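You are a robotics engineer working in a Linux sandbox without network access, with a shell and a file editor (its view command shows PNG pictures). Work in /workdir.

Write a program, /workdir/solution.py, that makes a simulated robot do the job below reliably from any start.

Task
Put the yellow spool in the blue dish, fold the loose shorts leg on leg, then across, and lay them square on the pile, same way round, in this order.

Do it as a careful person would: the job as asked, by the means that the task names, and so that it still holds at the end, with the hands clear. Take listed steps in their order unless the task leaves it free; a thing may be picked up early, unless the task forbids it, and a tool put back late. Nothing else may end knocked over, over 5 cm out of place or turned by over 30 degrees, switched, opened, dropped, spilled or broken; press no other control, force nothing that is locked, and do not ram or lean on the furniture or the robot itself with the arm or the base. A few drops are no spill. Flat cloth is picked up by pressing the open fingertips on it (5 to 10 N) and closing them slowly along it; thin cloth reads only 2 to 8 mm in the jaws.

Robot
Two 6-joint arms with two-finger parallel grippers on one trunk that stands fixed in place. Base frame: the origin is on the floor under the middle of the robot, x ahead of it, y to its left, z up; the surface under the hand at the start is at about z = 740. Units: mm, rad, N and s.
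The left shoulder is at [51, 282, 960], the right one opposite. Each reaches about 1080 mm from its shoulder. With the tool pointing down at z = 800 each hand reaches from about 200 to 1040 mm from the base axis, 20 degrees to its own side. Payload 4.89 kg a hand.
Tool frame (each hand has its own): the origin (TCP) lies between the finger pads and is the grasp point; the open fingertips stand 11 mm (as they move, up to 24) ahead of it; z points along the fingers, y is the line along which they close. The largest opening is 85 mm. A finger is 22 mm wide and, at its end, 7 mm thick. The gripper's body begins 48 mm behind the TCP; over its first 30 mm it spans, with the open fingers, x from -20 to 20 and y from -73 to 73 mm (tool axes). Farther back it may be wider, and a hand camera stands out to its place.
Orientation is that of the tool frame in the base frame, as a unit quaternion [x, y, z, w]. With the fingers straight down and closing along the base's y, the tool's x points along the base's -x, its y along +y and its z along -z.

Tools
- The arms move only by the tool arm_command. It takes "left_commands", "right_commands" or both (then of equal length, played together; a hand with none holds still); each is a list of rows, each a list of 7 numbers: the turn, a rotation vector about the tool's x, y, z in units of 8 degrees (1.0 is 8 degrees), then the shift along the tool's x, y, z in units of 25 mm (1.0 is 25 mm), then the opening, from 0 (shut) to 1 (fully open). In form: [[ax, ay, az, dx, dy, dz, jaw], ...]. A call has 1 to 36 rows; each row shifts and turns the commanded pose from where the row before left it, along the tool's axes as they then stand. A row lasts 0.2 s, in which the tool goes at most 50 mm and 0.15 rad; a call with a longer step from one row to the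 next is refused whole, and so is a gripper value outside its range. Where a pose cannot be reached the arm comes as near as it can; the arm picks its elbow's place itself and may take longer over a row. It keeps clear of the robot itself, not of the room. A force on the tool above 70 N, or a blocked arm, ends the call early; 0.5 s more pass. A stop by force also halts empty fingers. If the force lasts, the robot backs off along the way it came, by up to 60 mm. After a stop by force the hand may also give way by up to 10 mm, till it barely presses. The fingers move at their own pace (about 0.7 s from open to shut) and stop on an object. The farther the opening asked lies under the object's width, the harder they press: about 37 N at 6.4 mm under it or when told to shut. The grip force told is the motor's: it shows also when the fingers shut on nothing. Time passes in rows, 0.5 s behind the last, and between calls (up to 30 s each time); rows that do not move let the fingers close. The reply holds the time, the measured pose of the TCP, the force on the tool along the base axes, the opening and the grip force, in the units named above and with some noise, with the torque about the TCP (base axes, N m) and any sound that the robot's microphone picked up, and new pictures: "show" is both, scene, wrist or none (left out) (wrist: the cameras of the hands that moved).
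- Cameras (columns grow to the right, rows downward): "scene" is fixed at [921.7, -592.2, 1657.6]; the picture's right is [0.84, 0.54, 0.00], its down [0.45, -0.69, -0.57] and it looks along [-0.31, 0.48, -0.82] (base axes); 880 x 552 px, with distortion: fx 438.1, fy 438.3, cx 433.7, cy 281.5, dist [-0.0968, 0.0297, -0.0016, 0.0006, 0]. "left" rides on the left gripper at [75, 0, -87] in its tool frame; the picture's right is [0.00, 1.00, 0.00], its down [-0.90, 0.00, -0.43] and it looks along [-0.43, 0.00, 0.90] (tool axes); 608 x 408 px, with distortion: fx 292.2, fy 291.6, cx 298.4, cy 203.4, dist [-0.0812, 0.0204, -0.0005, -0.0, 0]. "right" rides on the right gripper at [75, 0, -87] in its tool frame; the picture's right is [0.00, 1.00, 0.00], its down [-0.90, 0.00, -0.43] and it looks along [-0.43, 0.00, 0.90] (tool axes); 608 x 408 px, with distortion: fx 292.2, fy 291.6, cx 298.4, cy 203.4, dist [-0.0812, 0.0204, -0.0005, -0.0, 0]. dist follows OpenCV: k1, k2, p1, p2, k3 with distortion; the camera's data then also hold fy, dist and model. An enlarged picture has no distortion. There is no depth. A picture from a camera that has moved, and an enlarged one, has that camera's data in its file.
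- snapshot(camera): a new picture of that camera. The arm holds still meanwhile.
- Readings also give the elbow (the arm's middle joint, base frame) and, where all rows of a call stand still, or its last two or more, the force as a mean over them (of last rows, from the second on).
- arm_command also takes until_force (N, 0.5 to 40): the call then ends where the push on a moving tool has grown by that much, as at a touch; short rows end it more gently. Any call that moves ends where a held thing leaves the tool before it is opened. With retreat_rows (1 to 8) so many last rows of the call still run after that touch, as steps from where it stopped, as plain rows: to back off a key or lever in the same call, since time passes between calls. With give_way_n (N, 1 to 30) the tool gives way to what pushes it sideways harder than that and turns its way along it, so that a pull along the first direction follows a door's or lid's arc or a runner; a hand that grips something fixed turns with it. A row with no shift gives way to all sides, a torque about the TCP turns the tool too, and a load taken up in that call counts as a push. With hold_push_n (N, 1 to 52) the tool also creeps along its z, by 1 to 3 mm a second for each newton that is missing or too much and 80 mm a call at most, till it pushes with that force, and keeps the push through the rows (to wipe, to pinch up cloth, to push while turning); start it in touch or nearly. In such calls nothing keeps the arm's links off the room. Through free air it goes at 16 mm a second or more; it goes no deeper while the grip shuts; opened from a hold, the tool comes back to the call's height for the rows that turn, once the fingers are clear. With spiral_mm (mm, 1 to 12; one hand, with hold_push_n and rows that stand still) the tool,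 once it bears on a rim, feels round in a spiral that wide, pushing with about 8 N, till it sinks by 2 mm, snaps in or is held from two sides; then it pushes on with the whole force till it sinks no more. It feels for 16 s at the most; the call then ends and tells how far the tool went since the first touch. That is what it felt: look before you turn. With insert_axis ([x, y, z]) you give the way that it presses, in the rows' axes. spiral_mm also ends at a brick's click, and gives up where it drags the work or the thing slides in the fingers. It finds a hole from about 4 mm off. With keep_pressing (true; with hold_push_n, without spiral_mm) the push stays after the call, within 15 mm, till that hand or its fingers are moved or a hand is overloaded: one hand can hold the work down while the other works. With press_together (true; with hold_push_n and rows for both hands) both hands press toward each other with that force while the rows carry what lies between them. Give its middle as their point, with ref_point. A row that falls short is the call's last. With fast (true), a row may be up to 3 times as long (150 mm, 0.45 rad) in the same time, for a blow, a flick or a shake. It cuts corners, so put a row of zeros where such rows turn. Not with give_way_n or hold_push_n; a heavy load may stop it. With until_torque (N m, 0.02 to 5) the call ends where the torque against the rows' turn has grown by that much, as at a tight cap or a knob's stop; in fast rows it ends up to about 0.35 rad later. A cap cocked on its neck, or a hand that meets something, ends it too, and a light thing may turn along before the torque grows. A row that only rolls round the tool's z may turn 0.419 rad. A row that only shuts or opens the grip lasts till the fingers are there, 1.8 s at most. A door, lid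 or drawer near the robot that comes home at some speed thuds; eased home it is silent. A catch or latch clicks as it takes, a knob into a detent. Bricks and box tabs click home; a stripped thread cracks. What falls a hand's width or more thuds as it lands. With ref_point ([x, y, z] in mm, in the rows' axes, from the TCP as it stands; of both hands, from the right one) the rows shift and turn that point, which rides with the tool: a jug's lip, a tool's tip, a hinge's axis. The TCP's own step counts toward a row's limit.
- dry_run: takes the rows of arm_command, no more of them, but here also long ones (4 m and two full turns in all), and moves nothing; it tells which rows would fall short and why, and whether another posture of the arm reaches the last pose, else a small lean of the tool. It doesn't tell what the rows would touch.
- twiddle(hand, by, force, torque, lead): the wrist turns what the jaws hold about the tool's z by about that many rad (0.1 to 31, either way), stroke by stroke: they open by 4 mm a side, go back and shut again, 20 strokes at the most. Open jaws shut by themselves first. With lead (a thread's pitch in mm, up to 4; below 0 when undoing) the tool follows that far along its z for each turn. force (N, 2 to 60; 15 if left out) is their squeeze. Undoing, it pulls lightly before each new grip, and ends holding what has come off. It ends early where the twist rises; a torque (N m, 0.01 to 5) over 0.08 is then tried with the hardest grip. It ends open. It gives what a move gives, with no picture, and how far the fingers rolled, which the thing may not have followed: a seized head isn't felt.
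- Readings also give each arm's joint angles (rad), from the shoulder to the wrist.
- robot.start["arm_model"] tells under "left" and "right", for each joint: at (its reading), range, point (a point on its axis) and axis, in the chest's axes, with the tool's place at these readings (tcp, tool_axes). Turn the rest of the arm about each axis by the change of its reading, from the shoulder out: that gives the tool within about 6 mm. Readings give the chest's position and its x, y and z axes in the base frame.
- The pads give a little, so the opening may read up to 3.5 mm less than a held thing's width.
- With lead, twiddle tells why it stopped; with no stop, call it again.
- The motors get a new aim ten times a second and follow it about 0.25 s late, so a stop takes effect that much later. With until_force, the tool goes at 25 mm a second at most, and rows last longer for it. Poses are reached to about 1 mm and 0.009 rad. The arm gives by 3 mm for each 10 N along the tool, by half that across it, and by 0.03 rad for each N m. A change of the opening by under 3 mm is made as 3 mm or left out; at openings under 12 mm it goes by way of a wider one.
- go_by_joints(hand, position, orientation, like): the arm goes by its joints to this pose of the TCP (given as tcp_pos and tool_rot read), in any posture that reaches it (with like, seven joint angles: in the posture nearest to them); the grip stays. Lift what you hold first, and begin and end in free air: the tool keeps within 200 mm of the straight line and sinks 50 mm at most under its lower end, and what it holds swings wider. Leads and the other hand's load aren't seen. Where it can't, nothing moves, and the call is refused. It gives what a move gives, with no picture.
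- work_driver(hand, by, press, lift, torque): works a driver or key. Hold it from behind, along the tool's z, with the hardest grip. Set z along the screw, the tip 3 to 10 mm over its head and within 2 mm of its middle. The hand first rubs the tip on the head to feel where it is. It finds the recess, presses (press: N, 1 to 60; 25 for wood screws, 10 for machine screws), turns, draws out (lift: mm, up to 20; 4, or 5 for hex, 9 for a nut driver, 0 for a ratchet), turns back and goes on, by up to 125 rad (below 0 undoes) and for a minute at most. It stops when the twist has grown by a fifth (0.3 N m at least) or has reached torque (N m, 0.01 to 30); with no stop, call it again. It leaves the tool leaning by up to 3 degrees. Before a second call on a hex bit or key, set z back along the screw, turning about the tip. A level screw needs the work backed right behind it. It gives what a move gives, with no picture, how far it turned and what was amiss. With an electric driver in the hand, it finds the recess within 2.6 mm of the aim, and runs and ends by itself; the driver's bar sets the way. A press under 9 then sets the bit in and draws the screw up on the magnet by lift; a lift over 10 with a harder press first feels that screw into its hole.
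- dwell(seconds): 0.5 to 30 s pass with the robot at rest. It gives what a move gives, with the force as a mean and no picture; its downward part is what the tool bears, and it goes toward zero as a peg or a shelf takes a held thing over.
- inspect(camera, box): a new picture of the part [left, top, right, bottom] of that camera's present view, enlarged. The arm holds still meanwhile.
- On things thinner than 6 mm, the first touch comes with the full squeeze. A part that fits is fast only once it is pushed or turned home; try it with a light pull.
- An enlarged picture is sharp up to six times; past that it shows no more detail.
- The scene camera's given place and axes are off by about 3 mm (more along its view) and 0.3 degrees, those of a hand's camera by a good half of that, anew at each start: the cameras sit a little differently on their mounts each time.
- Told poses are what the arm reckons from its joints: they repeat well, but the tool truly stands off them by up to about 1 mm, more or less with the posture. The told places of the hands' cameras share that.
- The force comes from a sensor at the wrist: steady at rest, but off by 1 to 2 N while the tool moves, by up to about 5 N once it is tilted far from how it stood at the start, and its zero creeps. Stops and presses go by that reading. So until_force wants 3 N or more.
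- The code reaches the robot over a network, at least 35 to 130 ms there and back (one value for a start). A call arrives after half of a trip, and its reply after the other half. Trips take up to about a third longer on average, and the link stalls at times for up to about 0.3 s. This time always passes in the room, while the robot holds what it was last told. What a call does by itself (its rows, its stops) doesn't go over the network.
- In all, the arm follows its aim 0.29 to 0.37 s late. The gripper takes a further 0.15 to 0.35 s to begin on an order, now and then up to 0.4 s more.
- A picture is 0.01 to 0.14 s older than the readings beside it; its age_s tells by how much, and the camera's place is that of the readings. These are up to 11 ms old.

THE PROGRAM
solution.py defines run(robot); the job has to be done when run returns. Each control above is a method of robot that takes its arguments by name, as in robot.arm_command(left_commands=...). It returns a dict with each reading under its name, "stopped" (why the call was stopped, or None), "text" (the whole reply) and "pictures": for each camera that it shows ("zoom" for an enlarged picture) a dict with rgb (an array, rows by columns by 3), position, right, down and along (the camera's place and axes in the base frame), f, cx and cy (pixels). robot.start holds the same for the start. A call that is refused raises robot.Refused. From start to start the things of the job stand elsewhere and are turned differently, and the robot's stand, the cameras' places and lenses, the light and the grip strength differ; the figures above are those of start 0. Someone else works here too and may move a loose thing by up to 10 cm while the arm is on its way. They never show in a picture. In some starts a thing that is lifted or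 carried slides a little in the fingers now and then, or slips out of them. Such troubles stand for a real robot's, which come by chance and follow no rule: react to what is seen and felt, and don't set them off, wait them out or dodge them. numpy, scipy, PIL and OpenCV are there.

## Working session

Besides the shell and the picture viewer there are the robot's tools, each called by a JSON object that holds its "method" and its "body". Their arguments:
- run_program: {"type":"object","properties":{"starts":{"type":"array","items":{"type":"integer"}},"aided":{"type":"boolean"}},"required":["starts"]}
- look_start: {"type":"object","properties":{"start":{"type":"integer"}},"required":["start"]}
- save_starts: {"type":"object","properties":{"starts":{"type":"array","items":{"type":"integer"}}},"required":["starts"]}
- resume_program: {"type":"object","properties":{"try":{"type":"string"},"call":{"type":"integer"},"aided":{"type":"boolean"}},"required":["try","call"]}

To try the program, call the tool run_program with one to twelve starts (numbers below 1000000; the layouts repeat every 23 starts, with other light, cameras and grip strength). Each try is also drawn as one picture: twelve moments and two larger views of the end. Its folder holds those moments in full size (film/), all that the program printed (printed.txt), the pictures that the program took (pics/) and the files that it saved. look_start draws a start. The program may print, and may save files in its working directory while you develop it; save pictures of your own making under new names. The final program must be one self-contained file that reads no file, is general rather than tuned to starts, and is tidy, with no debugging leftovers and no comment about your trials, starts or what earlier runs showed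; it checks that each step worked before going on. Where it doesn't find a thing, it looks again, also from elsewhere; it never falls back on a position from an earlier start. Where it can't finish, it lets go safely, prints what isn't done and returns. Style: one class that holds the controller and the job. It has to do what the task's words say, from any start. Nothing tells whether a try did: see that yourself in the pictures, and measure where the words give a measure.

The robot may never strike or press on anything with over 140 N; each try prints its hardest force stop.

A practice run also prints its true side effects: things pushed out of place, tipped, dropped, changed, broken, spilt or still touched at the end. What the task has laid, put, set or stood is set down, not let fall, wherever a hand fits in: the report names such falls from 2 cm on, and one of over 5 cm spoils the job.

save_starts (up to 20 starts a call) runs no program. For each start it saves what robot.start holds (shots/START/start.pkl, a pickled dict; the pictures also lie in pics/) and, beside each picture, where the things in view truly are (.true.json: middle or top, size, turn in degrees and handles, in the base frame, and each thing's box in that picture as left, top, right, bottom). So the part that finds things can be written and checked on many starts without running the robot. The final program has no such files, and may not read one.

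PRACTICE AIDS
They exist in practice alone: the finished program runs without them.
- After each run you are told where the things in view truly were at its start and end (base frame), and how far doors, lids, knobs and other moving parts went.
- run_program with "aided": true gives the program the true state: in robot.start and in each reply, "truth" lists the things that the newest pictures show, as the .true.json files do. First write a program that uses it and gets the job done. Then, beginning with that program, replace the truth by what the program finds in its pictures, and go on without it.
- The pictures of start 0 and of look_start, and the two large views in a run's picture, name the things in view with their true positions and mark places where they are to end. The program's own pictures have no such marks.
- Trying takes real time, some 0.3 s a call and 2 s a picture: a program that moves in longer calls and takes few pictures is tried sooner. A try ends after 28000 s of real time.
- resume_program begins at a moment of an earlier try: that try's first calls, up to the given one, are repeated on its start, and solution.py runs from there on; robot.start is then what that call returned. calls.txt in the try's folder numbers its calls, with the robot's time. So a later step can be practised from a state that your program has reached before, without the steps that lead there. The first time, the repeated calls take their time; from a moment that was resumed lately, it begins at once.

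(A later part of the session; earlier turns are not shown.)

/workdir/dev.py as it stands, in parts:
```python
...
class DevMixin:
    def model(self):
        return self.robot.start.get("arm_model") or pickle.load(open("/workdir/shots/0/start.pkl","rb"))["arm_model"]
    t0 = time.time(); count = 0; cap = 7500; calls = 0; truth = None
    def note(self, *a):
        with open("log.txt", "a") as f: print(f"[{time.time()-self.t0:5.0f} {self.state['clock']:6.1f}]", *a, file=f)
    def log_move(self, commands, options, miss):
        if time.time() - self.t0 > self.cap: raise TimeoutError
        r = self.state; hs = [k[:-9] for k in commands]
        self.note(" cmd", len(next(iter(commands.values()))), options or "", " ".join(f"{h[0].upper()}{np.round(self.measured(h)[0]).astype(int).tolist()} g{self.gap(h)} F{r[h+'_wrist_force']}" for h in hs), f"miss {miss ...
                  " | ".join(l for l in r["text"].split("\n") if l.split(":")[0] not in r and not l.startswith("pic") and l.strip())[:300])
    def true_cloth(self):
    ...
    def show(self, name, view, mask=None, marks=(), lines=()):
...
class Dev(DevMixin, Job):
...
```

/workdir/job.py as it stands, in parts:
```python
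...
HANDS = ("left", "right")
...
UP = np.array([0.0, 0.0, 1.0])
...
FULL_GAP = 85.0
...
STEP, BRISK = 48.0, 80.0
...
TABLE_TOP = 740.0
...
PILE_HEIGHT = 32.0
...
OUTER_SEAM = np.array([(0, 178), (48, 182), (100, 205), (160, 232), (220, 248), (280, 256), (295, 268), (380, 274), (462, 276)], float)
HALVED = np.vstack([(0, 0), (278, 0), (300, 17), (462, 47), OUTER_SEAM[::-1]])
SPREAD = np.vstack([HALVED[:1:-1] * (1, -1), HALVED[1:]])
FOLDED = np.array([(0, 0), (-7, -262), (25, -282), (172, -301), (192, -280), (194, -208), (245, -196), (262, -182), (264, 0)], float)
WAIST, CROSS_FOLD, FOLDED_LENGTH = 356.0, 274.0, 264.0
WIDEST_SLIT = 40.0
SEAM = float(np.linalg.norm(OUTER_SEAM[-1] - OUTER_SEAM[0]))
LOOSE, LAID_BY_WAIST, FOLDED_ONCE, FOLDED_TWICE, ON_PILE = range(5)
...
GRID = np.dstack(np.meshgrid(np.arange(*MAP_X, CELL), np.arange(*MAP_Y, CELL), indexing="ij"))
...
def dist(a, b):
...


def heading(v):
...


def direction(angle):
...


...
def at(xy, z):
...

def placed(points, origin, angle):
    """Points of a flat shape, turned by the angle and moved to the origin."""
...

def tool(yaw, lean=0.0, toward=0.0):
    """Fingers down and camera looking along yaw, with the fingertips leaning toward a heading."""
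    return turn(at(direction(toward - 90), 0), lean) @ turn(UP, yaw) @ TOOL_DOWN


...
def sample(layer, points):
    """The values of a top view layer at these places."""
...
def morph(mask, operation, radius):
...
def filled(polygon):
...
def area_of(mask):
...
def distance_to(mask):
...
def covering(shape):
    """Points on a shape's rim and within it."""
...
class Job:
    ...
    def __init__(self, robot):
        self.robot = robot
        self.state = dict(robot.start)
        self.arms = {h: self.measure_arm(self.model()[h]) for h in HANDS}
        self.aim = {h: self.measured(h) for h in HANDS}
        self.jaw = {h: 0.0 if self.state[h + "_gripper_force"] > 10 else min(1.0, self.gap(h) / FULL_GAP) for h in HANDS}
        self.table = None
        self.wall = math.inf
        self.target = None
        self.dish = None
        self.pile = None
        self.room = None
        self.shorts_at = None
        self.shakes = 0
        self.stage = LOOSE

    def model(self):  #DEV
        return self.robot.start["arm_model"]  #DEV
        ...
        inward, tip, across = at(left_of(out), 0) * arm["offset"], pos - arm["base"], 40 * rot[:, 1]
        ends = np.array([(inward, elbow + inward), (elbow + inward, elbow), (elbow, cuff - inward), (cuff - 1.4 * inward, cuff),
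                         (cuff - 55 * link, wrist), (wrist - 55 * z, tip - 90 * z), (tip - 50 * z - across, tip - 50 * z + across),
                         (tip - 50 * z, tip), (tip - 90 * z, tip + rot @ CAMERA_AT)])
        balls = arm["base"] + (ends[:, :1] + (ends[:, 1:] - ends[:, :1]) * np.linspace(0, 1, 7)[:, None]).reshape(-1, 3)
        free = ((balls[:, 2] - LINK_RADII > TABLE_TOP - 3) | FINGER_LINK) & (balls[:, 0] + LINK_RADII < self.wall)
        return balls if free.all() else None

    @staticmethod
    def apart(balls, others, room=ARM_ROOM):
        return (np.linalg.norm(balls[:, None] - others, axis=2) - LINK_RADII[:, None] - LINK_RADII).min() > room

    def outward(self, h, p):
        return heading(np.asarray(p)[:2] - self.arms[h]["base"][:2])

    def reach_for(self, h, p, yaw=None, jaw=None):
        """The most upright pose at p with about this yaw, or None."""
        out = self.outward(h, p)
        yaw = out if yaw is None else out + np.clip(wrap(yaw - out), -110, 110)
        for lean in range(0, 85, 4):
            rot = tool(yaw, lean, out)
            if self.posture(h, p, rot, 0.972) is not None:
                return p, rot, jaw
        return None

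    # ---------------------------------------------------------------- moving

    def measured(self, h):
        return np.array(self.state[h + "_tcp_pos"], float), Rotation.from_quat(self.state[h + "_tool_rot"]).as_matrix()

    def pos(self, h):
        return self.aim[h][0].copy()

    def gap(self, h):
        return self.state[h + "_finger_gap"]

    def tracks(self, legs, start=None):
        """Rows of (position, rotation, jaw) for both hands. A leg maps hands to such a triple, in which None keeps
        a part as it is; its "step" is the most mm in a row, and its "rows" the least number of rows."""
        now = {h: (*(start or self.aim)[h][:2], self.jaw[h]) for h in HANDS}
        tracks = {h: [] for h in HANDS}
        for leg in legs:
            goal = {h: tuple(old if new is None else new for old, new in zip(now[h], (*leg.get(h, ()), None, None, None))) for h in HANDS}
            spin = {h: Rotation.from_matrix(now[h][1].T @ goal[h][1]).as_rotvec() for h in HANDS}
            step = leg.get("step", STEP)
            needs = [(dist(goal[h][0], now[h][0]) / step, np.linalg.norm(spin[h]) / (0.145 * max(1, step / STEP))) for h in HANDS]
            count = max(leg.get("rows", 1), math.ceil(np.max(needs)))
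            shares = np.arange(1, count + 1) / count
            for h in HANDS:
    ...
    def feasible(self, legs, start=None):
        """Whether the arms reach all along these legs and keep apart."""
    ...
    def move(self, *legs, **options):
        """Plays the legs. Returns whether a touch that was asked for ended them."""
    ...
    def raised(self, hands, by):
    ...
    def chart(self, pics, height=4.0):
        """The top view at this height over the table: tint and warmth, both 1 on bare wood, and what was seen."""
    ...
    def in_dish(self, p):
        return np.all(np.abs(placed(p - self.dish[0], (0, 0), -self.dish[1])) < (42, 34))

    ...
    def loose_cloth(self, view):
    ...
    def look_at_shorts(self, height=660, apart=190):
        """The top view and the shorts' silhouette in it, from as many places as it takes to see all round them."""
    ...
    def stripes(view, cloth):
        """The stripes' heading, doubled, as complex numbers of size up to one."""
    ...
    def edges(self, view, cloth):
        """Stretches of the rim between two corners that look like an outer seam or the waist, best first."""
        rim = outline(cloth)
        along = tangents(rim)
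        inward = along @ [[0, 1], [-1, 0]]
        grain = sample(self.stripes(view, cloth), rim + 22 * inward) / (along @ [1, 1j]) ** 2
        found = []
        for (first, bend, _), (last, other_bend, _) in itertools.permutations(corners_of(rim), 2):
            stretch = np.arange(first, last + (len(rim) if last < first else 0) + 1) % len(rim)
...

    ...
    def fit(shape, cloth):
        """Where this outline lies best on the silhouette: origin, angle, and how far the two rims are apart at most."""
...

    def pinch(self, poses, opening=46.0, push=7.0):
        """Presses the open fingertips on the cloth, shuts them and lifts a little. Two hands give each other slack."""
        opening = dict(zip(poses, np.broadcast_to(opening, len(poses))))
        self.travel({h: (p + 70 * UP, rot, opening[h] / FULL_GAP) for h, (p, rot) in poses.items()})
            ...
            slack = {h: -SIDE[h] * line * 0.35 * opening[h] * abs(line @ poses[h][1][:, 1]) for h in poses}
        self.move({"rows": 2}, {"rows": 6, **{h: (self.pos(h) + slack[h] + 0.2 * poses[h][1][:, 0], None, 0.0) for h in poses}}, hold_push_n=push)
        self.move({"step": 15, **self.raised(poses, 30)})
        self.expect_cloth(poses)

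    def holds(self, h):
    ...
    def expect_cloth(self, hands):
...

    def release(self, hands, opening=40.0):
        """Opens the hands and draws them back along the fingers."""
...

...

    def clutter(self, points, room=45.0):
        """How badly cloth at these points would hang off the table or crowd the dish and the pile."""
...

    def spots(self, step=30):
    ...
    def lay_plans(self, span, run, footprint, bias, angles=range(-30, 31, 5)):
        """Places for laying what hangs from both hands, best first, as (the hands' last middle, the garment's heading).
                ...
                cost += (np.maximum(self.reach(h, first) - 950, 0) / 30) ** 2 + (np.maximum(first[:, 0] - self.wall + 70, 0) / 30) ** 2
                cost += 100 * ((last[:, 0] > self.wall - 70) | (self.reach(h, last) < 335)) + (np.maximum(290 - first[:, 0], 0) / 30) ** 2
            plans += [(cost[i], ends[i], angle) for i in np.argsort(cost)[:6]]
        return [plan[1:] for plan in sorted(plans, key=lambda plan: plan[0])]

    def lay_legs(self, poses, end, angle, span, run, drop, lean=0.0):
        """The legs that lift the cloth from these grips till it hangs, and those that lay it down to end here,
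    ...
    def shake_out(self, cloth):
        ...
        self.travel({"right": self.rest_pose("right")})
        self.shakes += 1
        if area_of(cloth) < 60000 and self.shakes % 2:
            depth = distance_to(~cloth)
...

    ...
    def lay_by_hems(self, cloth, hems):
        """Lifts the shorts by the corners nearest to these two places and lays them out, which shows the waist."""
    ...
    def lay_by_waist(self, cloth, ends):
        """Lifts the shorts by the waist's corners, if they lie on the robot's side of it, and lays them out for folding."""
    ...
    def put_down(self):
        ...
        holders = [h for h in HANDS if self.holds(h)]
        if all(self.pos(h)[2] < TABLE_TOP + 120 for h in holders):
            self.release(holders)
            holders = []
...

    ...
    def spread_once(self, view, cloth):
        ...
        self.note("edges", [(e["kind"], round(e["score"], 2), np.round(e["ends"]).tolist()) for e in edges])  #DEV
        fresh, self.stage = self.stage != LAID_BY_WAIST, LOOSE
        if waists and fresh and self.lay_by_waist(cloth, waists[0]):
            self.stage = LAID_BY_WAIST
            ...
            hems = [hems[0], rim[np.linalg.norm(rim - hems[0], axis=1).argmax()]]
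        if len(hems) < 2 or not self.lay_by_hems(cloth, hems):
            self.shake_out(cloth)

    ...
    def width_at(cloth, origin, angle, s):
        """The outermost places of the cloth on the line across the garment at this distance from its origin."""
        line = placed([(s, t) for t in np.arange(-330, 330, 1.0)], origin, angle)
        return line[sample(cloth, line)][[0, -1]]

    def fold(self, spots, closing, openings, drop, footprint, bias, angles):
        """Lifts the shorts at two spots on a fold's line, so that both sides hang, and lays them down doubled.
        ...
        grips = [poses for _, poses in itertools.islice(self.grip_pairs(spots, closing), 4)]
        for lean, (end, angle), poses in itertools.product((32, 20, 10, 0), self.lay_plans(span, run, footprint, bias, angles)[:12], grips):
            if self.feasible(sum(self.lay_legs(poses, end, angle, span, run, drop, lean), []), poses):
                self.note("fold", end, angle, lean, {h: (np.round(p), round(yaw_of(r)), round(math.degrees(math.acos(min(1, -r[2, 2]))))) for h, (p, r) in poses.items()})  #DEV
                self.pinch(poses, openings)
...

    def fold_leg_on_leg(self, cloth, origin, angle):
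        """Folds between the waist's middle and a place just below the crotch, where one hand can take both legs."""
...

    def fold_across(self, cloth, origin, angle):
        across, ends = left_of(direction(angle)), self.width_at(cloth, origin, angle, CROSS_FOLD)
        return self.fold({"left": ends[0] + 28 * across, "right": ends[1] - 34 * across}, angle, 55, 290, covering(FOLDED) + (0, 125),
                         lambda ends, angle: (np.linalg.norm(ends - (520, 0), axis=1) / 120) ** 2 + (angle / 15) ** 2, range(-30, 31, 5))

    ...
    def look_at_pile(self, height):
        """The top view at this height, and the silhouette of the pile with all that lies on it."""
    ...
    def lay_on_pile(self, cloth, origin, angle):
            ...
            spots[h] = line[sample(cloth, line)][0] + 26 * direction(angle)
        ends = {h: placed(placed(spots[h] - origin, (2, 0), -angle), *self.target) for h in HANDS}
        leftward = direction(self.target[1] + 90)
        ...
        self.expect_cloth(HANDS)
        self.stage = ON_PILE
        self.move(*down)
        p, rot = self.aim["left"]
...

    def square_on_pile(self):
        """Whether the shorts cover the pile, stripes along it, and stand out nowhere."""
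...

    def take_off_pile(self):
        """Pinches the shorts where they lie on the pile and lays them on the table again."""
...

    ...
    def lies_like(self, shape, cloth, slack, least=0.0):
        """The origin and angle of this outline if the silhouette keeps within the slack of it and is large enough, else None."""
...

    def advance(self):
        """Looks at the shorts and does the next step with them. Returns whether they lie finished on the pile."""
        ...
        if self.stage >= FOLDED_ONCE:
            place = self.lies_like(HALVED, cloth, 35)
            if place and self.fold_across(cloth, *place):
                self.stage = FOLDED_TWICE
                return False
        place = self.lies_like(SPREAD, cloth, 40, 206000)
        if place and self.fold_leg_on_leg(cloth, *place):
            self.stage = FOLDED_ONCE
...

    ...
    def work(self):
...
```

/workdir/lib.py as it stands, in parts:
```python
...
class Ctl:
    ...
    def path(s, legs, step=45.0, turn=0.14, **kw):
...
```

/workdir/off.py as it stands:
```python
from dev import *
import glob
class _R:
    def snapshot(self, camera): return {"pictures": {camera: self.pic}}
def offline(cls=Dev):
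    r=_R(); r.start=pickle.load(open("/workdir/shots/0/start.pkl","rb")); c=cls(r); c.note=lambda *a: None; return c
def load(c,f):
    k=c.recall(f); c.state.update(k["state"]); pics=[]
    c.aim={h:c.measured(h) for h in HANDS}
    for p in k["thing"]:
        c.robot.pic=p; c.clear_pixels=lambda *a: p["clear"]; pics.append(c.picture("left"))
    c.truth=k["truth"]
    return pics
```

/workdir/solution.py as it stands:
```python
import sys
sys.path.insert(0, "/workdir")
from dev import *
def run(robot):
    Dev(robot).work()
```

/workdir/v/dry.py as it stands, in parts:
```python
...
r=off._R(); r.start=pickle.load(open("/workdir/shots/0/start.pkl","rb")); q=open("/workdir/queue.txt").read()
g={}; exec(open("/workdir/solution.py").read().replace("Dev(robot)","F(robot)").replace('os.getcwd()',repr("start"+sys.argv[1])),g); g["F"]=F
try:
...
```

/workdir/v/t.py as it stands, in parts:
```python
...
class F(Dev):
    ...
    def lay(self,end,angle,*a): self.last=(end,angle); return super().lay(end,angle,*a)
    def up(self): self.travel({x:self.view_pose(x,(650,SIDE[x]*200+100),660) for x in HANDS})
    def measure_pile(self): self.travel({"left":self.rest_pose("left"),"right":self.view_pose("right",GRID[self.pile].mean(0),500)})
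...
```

```bash
cd /workdir && cp job.py v/job_024.py && python3 - <<'E'
s=open("job.py").read()
def rep(a,b,n=1):
    global s
    assert s.count(a)==n,(s.count(a),a)
    s=s.replace(a,b)
rep("WIDEST_SLIT = 40.0\n","")
rep("""        self.shakes = 0
""","""        self.shakes = 0
        self.lays = 0
        self.pulls = 0
""")
# pinch
rep('''    def pinch(self, poses, opening=46.0, push=7.0):
        """Presses the open fingertips on the cloth, shuts them and lifts a little. Two hands give each other slack."""
''','''    def gather(self, poses, opening, lift):
        """Presses the open fingertips on the cloth, shuts them and lifts a little. Two hands give each other slack."""
''')
rep('''        self.move({"rows": 2}, {"rows": 6, **{h: (self.pos(h) + slack[h] + 0.2 * poses[h][1][:, 0], None, 0.0) for h in poses}}, hold_push_n=push)
        self.move({"step": 15, **self.raised(poses, 30)})
        self.expect_cloth(poses)
''','''        try:
            self.move({"rows": 2}, {"rows": 6, **{h: (self.pos(h) + slack[h] + 0.2 * poses[h][1][:, 0], None, 0.0) for h in poses}}, hold_push_n=7.0)
        except RuntimeError as error:
            print("The pinch was cut short:", error)
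        self.move({"step": 15, **self.raised(poses, lift)})

    def pinch(self, poses, opening=46.0, lift=30.0):
        self.gather(poses, opening, lift)
        self.expect_cloth(poses)
''')
rep('''        found = []
        for twist, lean in itertools.product(range(0, 360, 30 if strict else 180)''','''        found, xy = [], np.clip(xy, self.table[0] + 26, self.table[1] - 26)
        for twist, lean in itertools.product(range(0, 360, 30 if strict else 180)''')
rep('''+ (np.maximum(290 - first[:, 0], 0) / 30) ** 2
''','''+ (np.maximum(290 - first[:, 0], 0) / 30) ** 2
                cost += (np.maximum(self.table[0, 0] + 75 - last[:, 0], 0) / 20) ** 2
''')
rep('''        if all(self.pos(h)[2] < TABLE_TOP + 120 for h in holders):
''','''        if holders and all(self.pos(h)[2] < TABLE_TOP + 120 for h in holders):
''')
rep('''        self.shakes += 1
''','''        self.shakes, self.lays = self.shakes + 1, 0
''')
rep('''        fresh, self.stage = self.stage != LAID_BY_WAIST, LOOSE
        if waists and fresh and self.lay_by_waist(cloth, waists[0]):''','''        fresh, self.stage, self.lays = self.stage != LAID_BY_WAIST, LOOSE, self.lays + 1
        if waists and fresh and self.lays < 7 and self.lay_by_waist(cloth, waists[0]):''')
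rep('''        if len(hems) < 2 or not self.lay_by_hems(cloth, hems):''','''        if len(hems) < 2 or self.lays > 5 or not self.lay_by_hems(cloth, hems):''')
a=s.index("    def fold_leg_on_leg("); b=s.index("    def fold_across(")
s=s[:a]+'''    @staticmethod
    def bridge(cloth, origin, angle, widest):
        """The place nearest to the hems where the gap between the legs is no wider than this, the gap's width there,
        and how much of the legs lies beyond."""
        lines = placed(np.dstack(np.meshgrid(np.arange(230, 520, 4.0), np.arange(-110, 110, 1.0), indexing="ij")), origin, angle)
        bare = ~sample(cloth, lines)
        rows = np.argmax(np.r_[bare[:, :30].all(1) | bare[:, -30:].all(1), True])
        middle, found = 110, None
        for i in range(max(rows - 7, 1)):
            if found and bare[i].sum() > widest:
                break
            middle = int(np.where(bare[i])[0].mean()) if bare[i].any() else middle
            found = lines[i, middle], bare[i].sum(), 4.0 * (rows - i)
        return found

    def fold_leg_on_leg(self, cloth, origin, angle):
        """Draws the legs together till one hand can take both near the hems, and folds from there to the waist's middle."""
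        for _ in range(3):
            self.note("bridge", self.bridge(cloth, origin, angle, 44), self.bridge(cloth, origin, angle, 58))  #DEV
            grips = self.grips("right", self.bridge(cloth, origin, angle, 58)[0], angle + 90)
            if self.bridge(cloth, origin, angle, 44)[2] < 50 or not grips:
                break
            self.gather({"right": grips[0][1]}, FULL_GAP, 15)
            self.release(["right"])
            cloth = self.look_at_shorts(560)[1]
            if cloth is None:
                raise RuntimeError("the shorts are not in sight")
        waist, (hems, slit, _) = self.width_at(cloth, origin, angle, 25).mean(0), self.bridge(cloth, origin, angle, 44)
        footprint = (covering(HALVED) * (-1, 1) + (dist(waist, hems) / 2 + 25, -15))[:, ::-1]
        return self.fold({"left": waist, "right": hems}, angle + 90, (46, min(FULL_GAP, slit + 56)), 265, footprint,
                         lambda ends, angle: (np.linalg.norm(ends - (580, 140), axis=1) / 120) ** 2 + ((angle + 72) / 15) ** 2, range(-90, -44, 5))

'''+s[b:]
rep("ends[1] - 34 * across","ends[1] - 48 * across")
rep('''        return line[sample(cloth, line)][[0, -1]]
''','''        if not sample(cloth, line).any():
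            raise RuntimeError("the shorts have moved")
        return line[sample(cloth, line)][[0, -1]]
''')
rep('''        self.stage = ON_PILE
        self.move(*down)''','''        self.stage, self.pulls = ON_PILE, 0
        self.move(*down)''')
a=s.index("    def square_on_pile("); b=s.index("    def take_off_pile(")
s=s[:a]+'''    def pull_on_pile(self, spot, shift):
        """Pinches the shorts at this spot and draws it along; both are given from the pile's corner."""
        grips = self.grips("right", placed(spot, *self.target), self.target[1], rest=PILE_HEIGHT + 14)
        if grips:
            self.pinch({"right": grips[0][1]}, 42, 12)
            self.move({"step": 8, "right": (self.pos("right") + at(placed(shift, (0, 0), self.target[1]), 0),)}, {"right": (None, None, 30 / FULL_GAP)})
            self.move({"step": 25, **self.raised(["right"], 70)})

    def square_on_pile(self):
        """Straightens the shorts where they lag to the left. Returns whether they then cover the pile and stand out nowhere."""
        for spot in ((150, -245), (222, -145), (150, -245), None):
            view, whole = self.look_at_pile(PILE_HEIGHT + 10)
            along, across = placed(GRID[whole] - self.target[0], (0, 0), -self.target[1]).T
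            lag = across[along > 160].max()
            grain = (self.stripes(view, whole) / (direction(self.target[1]) @ [1, 1j]) ** 2).real
            covered, overhang = (grain[morph(self.pile, cv2.MORPH_ERODE, 30)] > 0.3).mean(), distance_to(self.pile)[whole].max()
            self.note("on pile", covered, overhang, "lag", lag, "near-left", across[along < 80].max(), "near", -along[across > -80].min(), -along[across < -180].min(), "far", along.max() - 264, "right", -301 - across.min()); self.show("end", view, whole, lines=[placed(FOLDED, *self.target)])  #DEV
            if spot is None or not 14 < lag < 70:
                break
            self.pull_on_pile(np.add(spot, (0, lag * spot[0] / 240)), (0, -(lag - 2) * spot[0] / 200))
        return covered > 0.8 and overhang < 25

'''+s[b:]
rep("""        self.stage, self.pulls = ON_PILE, 0
""","""        self.stage = ON_PILE
""")
rep("        self.pulls = 0\n","")
rep('''            place = self.lies_like(HALVED, cloth, 35)
            if place and self.fold_across(cloth, *place):''','''            place = self.lies_like(HALVED, cloth, 35)
            if place and self.smooth(view, cloth, place[1]) and self.fold_across(cloth, *place):''')
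rep('''        place = self.lies_like(SPREAD, cloth, 40, 206000)
        if place and self.fold_leg_on_leg(cloth, *place):''','''        place = self.lies_like(SPREAD, cloth, 80, 160000)
        if place and dist(*self.width_at(cloth, *place, 25)) > WAIST - 35 and self.fold_leg_on_leg(cloth, *place):''')
rep('''    def advance(self):''','''    def smooth(self, view, cloth, angle):
        """Whether no flap lies on top with its stripes across this heading."""
        grain = (self.stripes(view, cloth) / (direction(angle) @ [1, 1j]) ** 2).real
        self.note("flaps", area_of(morph(cloth, cv2.MORPH_ERODE, 12) & (grain < -0.1)))  #DEV
        return area_of(morph(cloth, cv2.MORPH_ERODE, 12) & (grain < -0.1)) < 2000

    def advance(self):''')
open("job.py","w").write(s)
d=open("dev.py").read().replace("cap = 7500","cap = 2700"); open("dev.py","w").write(d)
open("solution.py","w").write('''import sys, traceback
sys.path.insert(0, "/workdir")
from dev import *
def run(robot):
    job = Dev(robot)
    try:
        job.work()
    except Exception as error:
        job.note("CRASH", traceback.format_exc())
        print("crash", repr(error))
''')
E
cat > v/h.py <<'E'
import sys; sys.path.insert(0,"/workdir")
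from off import *
c=offline()
for f in sys.argv[1:]:
    pics=load(c,glob.glob(f)[0]); view=c.chart(pics); cloth=c.loose_cloth(view)
    o,a,m=c.fit(SPREAD,cloth)
    print(f[5:-4], round(m), int(area_of(cloth)), o, round(a), "waist", round(dist(*c.width_at(cloth,o,a,25))), c.bridge(cloth,o,a,44), c.bridge(cloth,o,a,58))
E
r=runs/024_start; python3 v/h.py ${r}25/k_14* ${r}25/k_18* ${r}25/k_22* ${r}26/k_14* ${r}26/k_20* ${r}30/k_31* ${r}43/k_27* ${r}43/k_31* ${r}45/k_20* ${r}45/k_24* ${r}32/k_12* ${r}34/k_12*; timeout 550 python3 v/t.py all 0 2 5 11 17 22 | cut -c1-250
```

```text
024_start25/k_14_look 55 191460 [840.4  95.6] 179 waist 335 (array([530.6, 107.8]), np.int64(44), np.float64(152.0)) (array([502.6, 109.3]), np.int64(56), np.float64(124.0))
024_start25/k_18_look 45 190432 [841.2 105.7] 180 waist 327 (array([531.1, 103.8]), np.int64(43), np.float64(156.0)) (array([511.2, 104.9]), np.int64(58), np.float64(136.0))
024_start25/k_22_look 57 168204 [839.8  90.1] 180 waist 295 (array([529.9, 104.9]), np.int64(42), np.float64(152.0)) (array([517.9, 106. ]), np.int64(56), np.float64(140.0))
024_start26/k_14_look 52 196172 [845.6 105.1] 178 waist 348 (array([540.2, 128.8]), np.int64(42), np.float64(156.0)) (array([520.2, 128.5]), np.int64(58), np.float64(136.0))
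024_start26/k_20_look 52 196620 [841.7  93.3] 180 waist 333 (array([523.8, 100.3]), np.int64(42), np.float64(144.0)) (array([483.8, 100.5]), np.int64(58), np.float64(104.0))
024_start30/k_31_look 46 193020 [885.  100.6] 180 waist 329 (array([579. , 107.9]), np.int64(44), np.float64(156.0)) (array([547. , 106.9]), np.int64(58), np.float64(124.0))
024_start43/k_27_look 50 210432 [834.1 100.4] 179 waist 337 (array([516.1, 108.1]), np.int64(42), np.float64(148.0)) (array([480.1, 109.5]), np.int64(56), np.float64(112.0))
024_start43/k_31_look 47 189528 [824.  99.] -180 waist 303 (array([514. , 107.7]), np.int64(44), np.float64(152.0)) (array([486. , 108.6]), np.int64(58), np.float64(124.0))
024_start45/k_20_look 57 201048 [852.9  91.9] 179 waist 339 (array([531.1, 105.2]), np.int64(44), np.float64(144.0)) (array([495.1, 106.8]), np.int64(58), np.float64(108.0))
024_start45/k_24_look 58 190036 [852.1  84.5] 179 waist 333 (array([542.2,  95.8]), np.int64(44), np.float64(156.0)) (array([518.2,  95.1]), np.int64(56), np.float64(132.0))
024_start32/k_12_look 20 210848 [876.7 102.6] 179 waist 341 (array([558.6,  97.6]), np.int64(44), np.float64(148.0)) (array([526.6,  99. ]), np.int64(58), np.float64(116.0))
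024_start34/k_12_look 35 208936 [840.7 103.9] -180 waist 333 (array([530.7,  98.5]), np.int64(42), np.float64(152.0)) (array([498.7,  98.2]), np.int64(58), np.float64(120.0))
0 [[348.0, -950.0], [1106.0, 648.0]]
     hems TrueTraceback (most recent call last):
  File "/workdir/v/t.py", line 28, in <module>
    assert c.fold_leg_on_leg(filled(placed(SPREAD,o,a)),o,a); c.up(); a=195; o=c.shorts_at-placed((230,120),(0,0),a)
           ~~~~~~~~~~~~~~~~~^^^^^^^^^^^^^^^^^^^^^^^^^^^^^^^^
  File "/workdir/job.py", line 1010, in fold_leg_on_leg
    cloth = self.look_at_shorts(560)[1]
            ~~~~~~~~~~~~~~~~~~~^^^^^
  File "/workdir/job.py", line 600, in look_at_shorts
    pics += self.look_from({"left": (x + ahead, max(middle[1] + apart, 130)), "right": (x - ahead, min(middle[1] - apart, 0))}, height)
            ~~~~~~~~~~~~~~^^^^^^^^^^^^^^^^^^^^^^^^^^^^^^^^^^^^^^^^^^^^^^^^^^^^^^^^^^^^^^^^^^^^^^^^^^^^^^^^^^^^^^^^^^^^^^^^^^^^^^^^^^^^^
  File "/workdir/job.py", line 435, in look_from
    return [self.picture(h) for h in targets]
            ~~~~~~~~~~~~^^^
  File "/workdir/job.py", line 371, in picture
    reply = self.robot.snapshot(camera=h)
  File "/workdir/off.py", line 4, in snapshot
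    def snapshot(self, camera): return {"pictures": {camera: self.pic}}
                                                             ^^^^^^^^
AttributeError: '_R' object has no attribute 'pic'
```

```bash
cd /workdir && python3 - <<'E'
s=open("job.py").read()
def rep(a,b,n=1):
    global s
    assert s.count(a)==n,(s.count(a),a)
    s=s.replace(a,b)
rep('''    @staticmethod
    def width_at(cloth, origin, angle, s):
        """The outermost places of the cloth on the line across the garment at this distance from its origin."""
        line = placed([(s, t) for t in np.arange(-330, 330, 1.0)], origin, angle)
        if not sample(cloth, line).any():
            raise RuntimeError("the shorts have moved")
        return line[sample(cloth, line)][[0, -1]]
''','''    @staticmethod
    def width_at(cloth, origin, angle, s, band=2.0):
        """The outermost places of the cloth on a band across the garment at this distance from its origin."""
        along, across = local(GRID[cloth], origin, angle).T
        across = across[np.abs(along - s) < band]
        if not len(across):
            raise RuntimeError("the shorts have moved")
        return placed([(s, across.min()), (s, across.max())], origin, angle)
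''')
rep('''def tool(yaw''','''def local(points, origin, angle):
    """The inverse of placed."""
    return placed(np.asarray(points) - origin, (0, 0), -angle)


def tool(yaw''')
rep("placed(GRID[whole] - self.target[0], (0, 0), -self.target[1]).T","local(GRID[whole], *self.target).T")
rep("np.abs(placed(p - self.dish[0], (0, 0), -self.dish[1]))","np.abs(local(p, *self.dish))")
rep("placed(placed(spots[h] - origin, (2, 0), -angle), *self.target)","placed(local(spots[h], origin, angle) + (2, 0), *self.target)")
rep("waist, (hems, slit, _) = self.width_at(cloth, origin, angle, 25).mean(0), self.bridge(cloth, origin, angle, 44)",
    "waist = self.width_at(cloth, origin, angle, 0, 25).mean(0) + 25 * direction(angle)\n        hems, slit, _ = self.bridge(cloth, origin, angle, 44)")
rep("dist(*self.width_at(cloth, *place, 25)) > WAIST - 35","dist(*self.width_at(cloth, *place, 0, 25)) > WAIST - 45")
open("job.py","w").write(s)
t=open("v/t.py").read()
t=t.replace("    def up(self)","    def look_at_shorts(self,h): self.up(); return None, self.zipped\n    def up(self)")
t=t.replace("        assert c.fold_leg_on_leg(","        c.zipped=filled(placed(np.vstack([OUTER_SEAM,OUTER_SEAM[::-1]*(1,-1)]),o,a))\n        assert c.fold_leg_on_leg(")
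open("v/t.py","w").write(t)
E
sed -i 's/c.width_at(cloth,o,a,25)/c.width_at(cloth,o,a,0,25)/; s/, c.bridge(cloth,o,a,44), c.bridge(cloth,o,a,58)//' v/h.py
r=runs/024_start; python3 v/h.py ${r}25/k_14* ${r}25/k_18* ${r}25/k_22* ${r}30/k_31* ${r}43/k_31*  ${r}32/k_12* ; timeout 550 python3 v/t.py all  | cut -c1-250 | grep -v "pile plan"
```

```text
024_start25/k_14_look 55 191460 [840.4  95.6] 179 waist 334
024_start25/k_18_look 45 190432 [841.2 105.7] 180 waist 326
024_start25/k_22_look 57 168204 [839.8  90.1] 180 waist 294
024_start30/k_31_look 46 193020 [885.  100.6] 180 waist 328
024_start43/k_31_look 47 189528 [824.  99.] -180 waist 302
024_start32/k_12_look 20 210848 [876.7 102.6] 179 waist 340
0 [[348.0, -950.0], [1106.0, 648.0]]
     hems True
     fold [623. 200.] -75 32 {'left': (array([813., 100., 766.]), 0, 0), 'right': (array([404., 100., 766.]), 0, 0)}
   INFEASIBLE move release fold [{'left': None, 'right': None}, {'left': array([815., 273., 808.]), 'right': array([420., 168., 808.])}, {'left': array([815., 273., 853.]), 'right': array([420., 168., 853.])}]
     fold [523.   0.] 0 32 {'left': (array([582., 173., 766.]), -75, 0), 'right': (array([629.,  -2., 766.]), -255, 0)}
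  t 1.8
1 [[196.0, -950.0], [954.0, 698.0]]
     hems True
     fold [571. 150.] -70 32 {'left': (array([811., 100., 766.]), 0, 0), 'right': (array([402., 100., 766.]), 0, 0)}
   INFEASIBLE move release fold [{'left': None, 'right': None}, {'left': array([756., 240., 808.]), 'right': array([372., 100., 808.])}, {'left': array([756., 240., 853.]), 'right': array([372., 100., 853.])}]
     fold [521.   0.] 0 32 {'left': (array([539., 125., 766.]), -75, 0), 'right': (array([586., -49., 766.]), -255, 0)}
  t 1.7
2 [[248.0, -950.0], [1006.0, 600.0]]
     hems True
     fold [573. 150.] -70 32 {'left': (array([813., 100., 766.]), 0, 0), 'right': (array([404., 100., 766.]), 0, 0)}
   INFEASIBLE move release fold [{'left': None, 'right': None}, {'left': array([758., 240., 808.]), 'right': array([374., 100., 808.])}, {'left': array([758., 240., 853.]), 'right': array([374., 100., 853.])}]
     fold [523.   0.] 0 32 {'left': (array([541., 125., 766.]), -75, 0), 'right': (array([588., -49., 766.]), -255, 0)}
  t 2.2
3 [[190.0, -950.0], [948.0, 694.0]]
     hems True
     fold [565. 150.] -70 32 {'left': (array([830., 100., 766.]), 0, 0), 'right': (array([429., 100., 768.]), 0, 13)}
   INFEASIBLE move release fold [{'left': None, 'right': None}, {'left': array([748., 239., 808.]), 'right': array([367., 101., 808.])}, {'left': array([748., 239., 853.]), 'right': array([367., 101., 853.])}]
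     fold [515.   0.] 0 32 {'left': (array([531., 125., 766.]), -75, 0), 'right': (array([578., -50., 766.]), -255, 0)}
  t 2.0
4 [[350.0, -950.0], [1108.0, 742.0]]
     hems True
     fold [625. 200.] -75 32 {'left': (array([815., 100., 766.]), 0, 0), 'right': (array([406., 100., 766.]), 0, 0)}
   INFEASIBLE move release fold [{'left': None, 'right': None}, {'left': array([817., 273., 808.]), 'right': array([422., 168., 808.])}, {'left': array([817., 273., 853.]), 'right': array([422., 168., 853.])}]
     fold [525.   0.] 0 32 {'left': (array([584., 173., 766.]), -75, 0), 'right': (array([631.,  -2., 766.]), -255, 0)}
  t 2.4
5 [[296.0, -950.0], [1054.0, 648.0]]
     hems True
     fold [571. 150.] -70 32 {'left': (array([811., 100., 766.]), 0, 0), 'right': (array([402., 100., 766.]), 0, 0)}
   INFEASIBLE move release fold [{'left': None, 'right': None}, {'left': array([756., 240., 808.]), 'right': array([372., 100., 808.])}, {'left': array([756., 240., 853.]), 'right': array([372., 100., 853.])}]
     fold [521.   0.] 0 32 {'left': (array([539., 125., 766.]), -75, 0), 'right': (array([586., -49., 766.]), -255, 0)}
  t 2.1
6 [[296.0, -950.0], [1054.0, 598.0]]
     hems True
     fold [571. 150.] -70 32 {'left': (array([811., 100., 766.]), 0, 0), 'right': (array([402., 100., 766.]), 0, 0)}
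   INFEASIBLE move release fold [{'left': None, 'right': None}, {'left': array([756., 240., 808.]), 'right': array([372., 100., 808.])}, {'left': array([756., 240., 853.]), 'right': array([372., 100., 853.])}]
     fold [521.   0.] 0 32 {'left': (array([539., 125., 766.]), -75, 0), 'right': (array([586., -49., 766.]), -255, 0)}
  t 2.0
7 [[394.0, -950.0], [1152.0, 404.0]]
     hems True
     fold [644. 250.] -65 32 {'left': (array([859., 100., 766.]), 0, 0), 'right': (array([454., 100., 768.]), 0, 13)}
   INFEASIBLE move release fold [{'left': None, 'right': None}, {'left': array([820., 356., 808.]), 'right': array([450., 183., 808.])}, {'left': array([820., 356., 853.]), 'right': array([450., 183., 853.])}]
     fold [519.   0.] 0 32 {'left': (array([621., 229., 766.]), -75, 0), 'right': (array([668.,  54., 766.]), -255, 0)}
  t 3.4
8 [[296.0, -950.0], [1054.0, 652.0]]
     hems True
     fold [596. 225.] -75 32 {'left': (array([811., 200., 766.]), 0, 0), 'right': (array([406., 200., 768.]), 0, 13)}
   INFEASIBLE move release fold [{'left': None, 'right': None}, {'left': array([788., 298., 808.]), 'right': array([393., 193., 808.])}, {'left': array([788., 298., 853.]), 'right': array([393., 193., 853.])}]
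     fold [546. 100.] 0 32 {'left': (array([555., 197., 766.]), -75, 0), 'right': (array([602.,  23., 766.]), -255, 0)}
  t 2.1
9 [[396.0, -950.0], [1154.0, 648.0]]
     hems True
     fold [646. 250.] -65 32 {'left': (array([861., 100., 766.]), 0, 0), 'right': (array([456., 100., 768.]), 0, 13)}
   INFEASIBLE move release fold [{'left': None, 'right': None}, {'left': array([822., 356., 808.]), 'right': array([452., 183., 808.])}, {'left': array([822., 356., 853.]), 'right': array([452., 183., 853.])}]
     fold [521.   0.] 0 32 {'left': (array([623., 229., 766.]), -75, 0), 'right': (array([670.,  54., 766.]), -255, 0)}
  t 2.0
10 [[246.0, -950.0], [1004.0, 446.0]]
     hems True
     fold [571. 150.] -70 32 {'left': (array([811., 100., 766.]), 0, 0), 'right': (array([402., 100., 766.]), 0, 0)}
   INFEASIBLE move release fold [{'left': None, 'right': None}, {'left': array([756., 240., 808.]), 'right': array([372., 100., 808.])}, {'left': array([756., 240., 853.]), 'right': array([372., 100., 853.])}]
     fold [521.   0.] 0 32 {'left': (array([539., 125., 766.]), -75, 0), 'right': (array([586., -49., 766.]), -255, 0)}
  t 2.0
11 [[246.0, -950.0], [1004.0, 648.0]]
     hems True
     fold [571. 150.] -70 32 {'left': (array([811., 100., 766.]), 0, 0), 'right': (array([402., 100., 766.]), 0, 0)}
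   INFEASIBLE move release fold [{'left': None, 'right': None}, {'left': array([756., 240., 808.]), 'right': array([372., 100., 808.])}, {'left': array([756., 240., 853.]), 'right': array([372., 100., 853.])}]
     fold [521.   0.] 0 32 {'left': (array([539., 125., 766.]), -75, 0), 'right': (array([586., -49., 766.]), -255, 0)}
  t 1.4
12 [[194.0, -950.0], [952.0, 648.0]]
     hems True
     fold [569. 150.] -70 32 {'left': (array([809., 100., 766.]), 0, 0), 'right': (array([400., 100., 766.]), 0, 0)}
   INFEASIBLE move release fold [{'left': None, 'right': None}, {'left': array([754., 240., 808.]), 'right': array([370., 100., 808.])}, {'left': array([754., 240., 853.]), 'right': array([370., 100., 853.])}]
     fold [519.   0.] 0 32 {'left': (array([537., 125., 766.]), -75, 0), 'right': (array([584., -49., 766.]), -255, 0)}
  t 1.7
13 [[346.0, -950.0], [1104.0, 648.0]]
     hems True
     fold [621. 200.] -75 32 {'left': (array([811., 100., 766.]), 0, 0), 'right': (array([402., 100., 766.]), 0, 0)}
   INFEASIBLE move release fold [{'left': None, 'right': None}, {'left': array([813., 273., 808.]), 'right': array([418., 168., 808.])}, {'left': array([813., 273., 853.]), 'right': array([418., 168., 853.])}]
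     fold [521.   0.] 0 32 {'left': (array([580., 173., 766.]), -75, 0), 'right': (array([627.,  -2., 766.]), -255, 0)}
  t 1.9
14 [[346.0, -950.0], [1104.0, 648.0]]
     hems True
     fold [621. 200.] -75 32 {'left': (array([811., 100., 766.]), 0, 0), 'right': (array([402., 100., 766.]), 0, 0)}
   INFEASIBLE move release fold [{'left': None, 'right': None}, {'left': array([813., 273., 808.]), 'right': array([418., 168., 808.])}, {'left': array([813., 273., 853.]), 'right': array([418., 168., 853.])}]
     fold [521.   0.] 0 32 {'left': (array([580., 173., 766.]), -75, 0), 'right': (array([627.,  -2., 766.]), -255, 0)}
  t 1.9
15 [[196.0, -950.0], [954.0, 648.0]]
     hems True
     fold [571. 150.] -70 32 {'left': (array([811., 100., 766.]), 0, 0), 'right': (array([402., 100., 766.]), 0, 0)}
   INFEASIBLE move release fold [{'left': None, 'right': None}, {'left': array([756., 240., 808.]), 'right': array([372., 100., 808.])}, {'left': array([756., 240., 853.]), 'right': array([372., 100., 853.])}]
     fold [521.   0.] 0 32 {'left': (array([539., 125., 766.]), -75, 0), 'right': (array([586., -49., 766.]), -255, 0)}
  t 2.1
16 [[346.0, -950.0], [1104.0, 648.0]]
     hems True
     fold [621. 200.] -75 32 {'left': (array([811., 100., 766.]), 0, 0), 'right': (array([402., 100., 766.]), 0, 0)}
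   INFEASIBLE move release fold [{'left': None, 'right': None}, {'left': array([813., 273., 808.]), 'right': array([418., 168., 808.])}, {'left': array([813., 273., 853.]), 'right': array([418., 168., 853.])}]
     fold [521.   0.] 0 32 {'left': (array([580., 173., 766.]), -75, 0), 'right': (array([627.,  -2., 766.]), -255, 0)}
  t 1.8
17 [[444.0, -950.0], [1202.0, 646.0]]
     hems True
   ERR AssertionError() 30
  t 1.7
18 [[196.0, -950.0], [954.0, 648.0]]
     hems True
     fold [571. 150.] -70 32 {'left': (array([811., 100., 766.]), 0, 0), 'right': (array([402., 100., 766.]), 0, 0)}
   INFEASIBLE move release fold [{'left': None, 'right': None}, {'left': array([756., 240., 808.]), 'right': array([372., 100., 808.])}, {'left': array([756., 240., 853.]), 'right': array([372., 100., 853.])}]
     fold [521.   0.] 0 32 {'left': (array([539., 125., 766.]), -75, 0), 'right': (array([586., -49., 766.]), -255, 0)}
  t 2.0
19 [[296.0, -950.0], [1054.0, 648.0]]
     hems True
     fold [571. 150.] -70 32 {'left': (array([811., 100., 766.]), 0, 0), 'right': (array([402., 100., 766.]), 0, 0)}
   INFEASIBLE move release fold [{'left': None, 'right': None}, {'left': array([756., 240., 808.]), 'right': array([372., 100., 808.])}, {'left': array([756., 240., 853.]), 'right': array([372., 100., 853.])}]
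     fold [521.   0.] 0 32 {'left': (array([539., 125., 766.]), -75, 0), 'right': (array([586., -49., 766.]), -255, 0)}
  t 2.0
20 [[346.0, -950.0], [1104.0, 648.0]]
     hems True
     fold [621. 200.] -75 32 {'left': (array([811., 100., 766.]), 0, 0), 'right': (array([402., 100., 766.]), 0, 0)}
   INFEASIBLE move release fold [{'left': None, 'right': None}, {'left': array([813., 273., 808.]), 'right': array([418., 168., 808.])}, {'left': array([813., 273., 853.]), 'right': array([418., 168., 853.])}]
     fold [521.   0.] 0 32 {'left': (array([580., 173., 766.]), -75, 0), 'right': (array([627.,  -2., 766.]), -255, 0)}
  t 2.2
21 [[196.0, -950.0], [954.0, 650.0]]
     hems True
     fold [571. 150.] -70 32 {'left': (array([811., 100., 766.]), 0, 0), 'right': (array([402., 100., 766.]), 0, 0)}
   INFEASIBLE move release fold [{'left': None, 'right': None}, {'left': array([756., 240., 808.]), 'right': array([372., 100., 808.])}, {'left': array([756., 240., 853.]), 'right': array([372., 100., 853.])}]
     fold [521.   0.] 0 32 {'left': (array([539., 125., 766.]), -75, 0), 'right': (array([586., -49., 766.]), -255, 0)}
  t 1.7
22 [[348.0, -950.0], [1106.0, 600.0]]
     hems True
     fold [623. 200.] -75 32 {'left': (array([813., 100., 766.]), 0, 0), 'right': (array([404., 100., 766.]), 0, 0)}
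   INFEASIBLE move release fold [{'left': None, 'right': None}, {'left': array([815., 273., 808.]), 'right': array([420., 168., 808.])}, {'left': array([815., 273., 853.]), 'right': array([420., 168., 853.])}]
     fold [523.   0.] 0 32 {'left': (array([582., 173., 766.]), -75, 0), 'right': (array([629.,  -2., 766.]), -255, 0)}
  t 1.8
```

```bash
cd /workdir && python3 - <<'E'
s=open("job.py").read()
def rep(a,b,n=1):
    global s
    assert s.count(a)==n,(s.count(a),a)
    s=s.replace(a,b)
a=s.index("    def release(self"); b=s.index("    def clutter(")
s=s[:a]+'''    @staticmethod
    def withdrawal(poses):
        """The legs that draw hands back along their fingers and up."""
        return [{"step": step, **{h: (poses[h][0] - 35 * poses[h][1][:, 2] + rise * UP,) for h in HANDS if h in poses}} for step, rise in ((20, 0), (STEP, 45))]

    def release(self, hands, opening=40.0):
        self.move({h: (None, None, opening / FULL_GAP) for h in hands}, *self.withdrawal({h: self.aim[h] for h in hands}))

'''+s[b:]
rep('''        for lean, (end, angle), poses in itertools.product((32, 20, 10, 0), self.lay_plans(span, run, footprint, bias, angles)[:12], grips):
            if self.feasible(sum(self.lay_legs(poses, end, angle, span, run, drop, lean), []), poses):
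''','''        for lean, (end, angle), poses in itertools.product((32, 20, 10, 0), self.lay_plans(span, run, footprint, bias, angles)[:30], grips):
            lift, down = self.lay_legs(poses, end, angle, span, run, drop, lean)
            if self.feasible(lift + down + self.withdrawal(down[-1]), poses):
''')
open("job.py","w").write(s)
E
timeout 550 python3 v/t.py all  | cut -c1-150 | grep -v "pile plan\|hems True\|-255" | paste - - - | cut -c1-250
```

```text
0 [[348.0, -950.0], [1106.0, 648.0]]	     fold [598. 175.] -65 32 {'left': (array([813., 100., 766.]), 0, 0), 'right': (array([404., 100., 766.]), 0, 0)}	  t 2.1
1 [[196.0, -950.0], [954.0, 698.0]]	     fold [571. 125.] -70 32 {'left': (array([811., 100., 766.]), 0, 0), 'right': (array([402., 100., 766.]), 0, 0)}	  t 1.6
2 [[248.0, -950.0], [1006.0, 600.0]]	     fold [573. 125.] -70 32 {'left': (array([813., 100., 766.]), 0, 0), 'right': (array([404., 100., 766.]), 0, 0)}	  t 1.8
3 [[190.0, -950.0], [948.0, 694.0]]	     fold [565. 125.] -70 32 {'left': (array([830., 100., 766.]), 0, 0), 'right': (array([429., 100., 768.]), 0, 13)}	  t 1.8
4 [[350.0, -950.0], [1108.0, 742.0]]	     fold [600. 175.] -65 32 {'left': (array([815., 100., 766.]), 0, 0), 'right': (array([406., 100., 766.]), 0, 0)}	  t 2.2
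5 [[296.0, -950.0], [1054.0, 648.0]]	     fold [571. 125.] -70 32 {'left': (array([811., 100., 766.]), 0, 0), 'right': (array([402., 100., 766.]), 0, 0)}	  t 2.0
6 [[296.0, -950.0], [1054.0, 598.0]]	     fold [571. 125.] -70 32 {'left': (array([811., 100., 766.]), 0, 0), 'right': (array([402., 100., 766.]), 0, 0)}	  t 2.0
7 [[394.0, -950.0], [1152.0, 404.0]]	     fold [644. 225.] -60 32 {'left': (array([859., 100., 766.]), 0, 0), 'right': (array([454., 100., 768.]), 0, 13)}	  t 3.5
8 [[296.0, -950.0], [1054.0, 652.0]]	     fold [571. 225.] -70 10 {'left': (array([811., 200., 766.]), 0, 0), 'right': (array([406., 200., 768.]), 0, 13)}	  t 2.7
9 [[396.0, -950.0], [1154.0, 648.0]]	     fold [646. 250.] -60 32 {'left': (array([861., 100., 766.]), 0, 0), 'right': (array([456., 100., 768.]), 0, 13)}	  t 2.2
10 [[246.0, -950.0], [1004.0, 446.0]]	     fold [571. 125.] -70 32 {'left': (array([811., 100., 766.]), 0, 0), 'right': (array([402., 100., 766.]), 0, 0)}	  t 2.1
11 [[246.0, -950.0], [1004.0, 648.0]]	     fold [571. 125.] -70 32 {'left': (array([811., 100., 766.]), 0, 0), 'right': (array([402., 100., 766.]), 0, 0)}	  t 1.9
12 [[194.0, -950.0], [952.0, 648.0]]	     fold [569. 125.] -70 32 {'left': (array([809., 100., 766.]), 0, 0), 'right': (array([400., 100., 766.]), 0, 0)}	  t 1.7
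13 [[346.0, -950.0], [1104.0, 648.0]]	     fold [596. 175.] -65 32 {'left': (array([811., 100., 766.]), 0, 0), 'right': (array([402., 100., 766.]), 0, 0)}	  t 2.0
14 [[346.0, -950.0], [1104.0, 648.0]]	     fold [596. 175.] -65 32 {'left': (array([811., 100., 766.]), 0, 0), 'right': (array([402., 100., 766.]), 0, 0)}	  t 2.0
15 [[196.0, -950.0], [954.0, 648.0]]	     fold [571. 125.] -70 32 {'left': (array([811., 100., 766.]), 0, 0), 'right': (array([402., 100., 766.]), 0, 0)}	  t 2.1
16 [[346.0, -950.0], [1104.0, 648.0]]	     fold [596. 175.] -65 32 {'left': (array([811., 100., 766.]), 0, 0), 'right': (array([402., 100., 766.]), 0, 0)}	  t 1.9
17 [[444.0, -950.0], [1202.0, 646.0]]	     fold [669. 300.] -55 32 {'left': (array([905., 202., 768.]), -5, 13), 'right': (array([506., 236., 768.]), -5, 13)}	  t 2.1
18 [[196.0, -950.0], [954.0, 648.0]]	     fold [571. 125.] -70 32 {'left': (array([811., 100., 766.]), 0, 0), 'right': (array([402., 100., 766.]), 0, 0)}	  t 1.9
19 [[296.0, -950.0], [1054.0, 648.0]]	     fold [571. 125.] -70 32 {'left': (array([811., 100., 766.]), 0, 0), 'right': (array([402., 100., 766.]), 0, 0)}	  t 2.1
20 [[346.0, -950.0], [1104.0, 648.0]]	     fold [596. 175.] -65 32 {'left': (array([811., 100., 766.]), 0, 0), 'right': (array([402., 100., 766.]), 0, 0)}	  t 2.1
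21 [[196.0, -950.0], [954.0, 650.0]]	     fold [571. 125.] -70 32 {'left': (array([811., 100., 766.]), 0, 0), 'right': (array([402., 100., 766.]), 0, 0)}	  t 1.6
22 [[348.0, -950.0], [1106.0, 600.0]]	     fold [598. 175.] -65 32 {'left': (array([813., 100., 766.]), 0, 0), 'right': (array([404., 100., 766.]), 0, 0)}	  t 1.8
```

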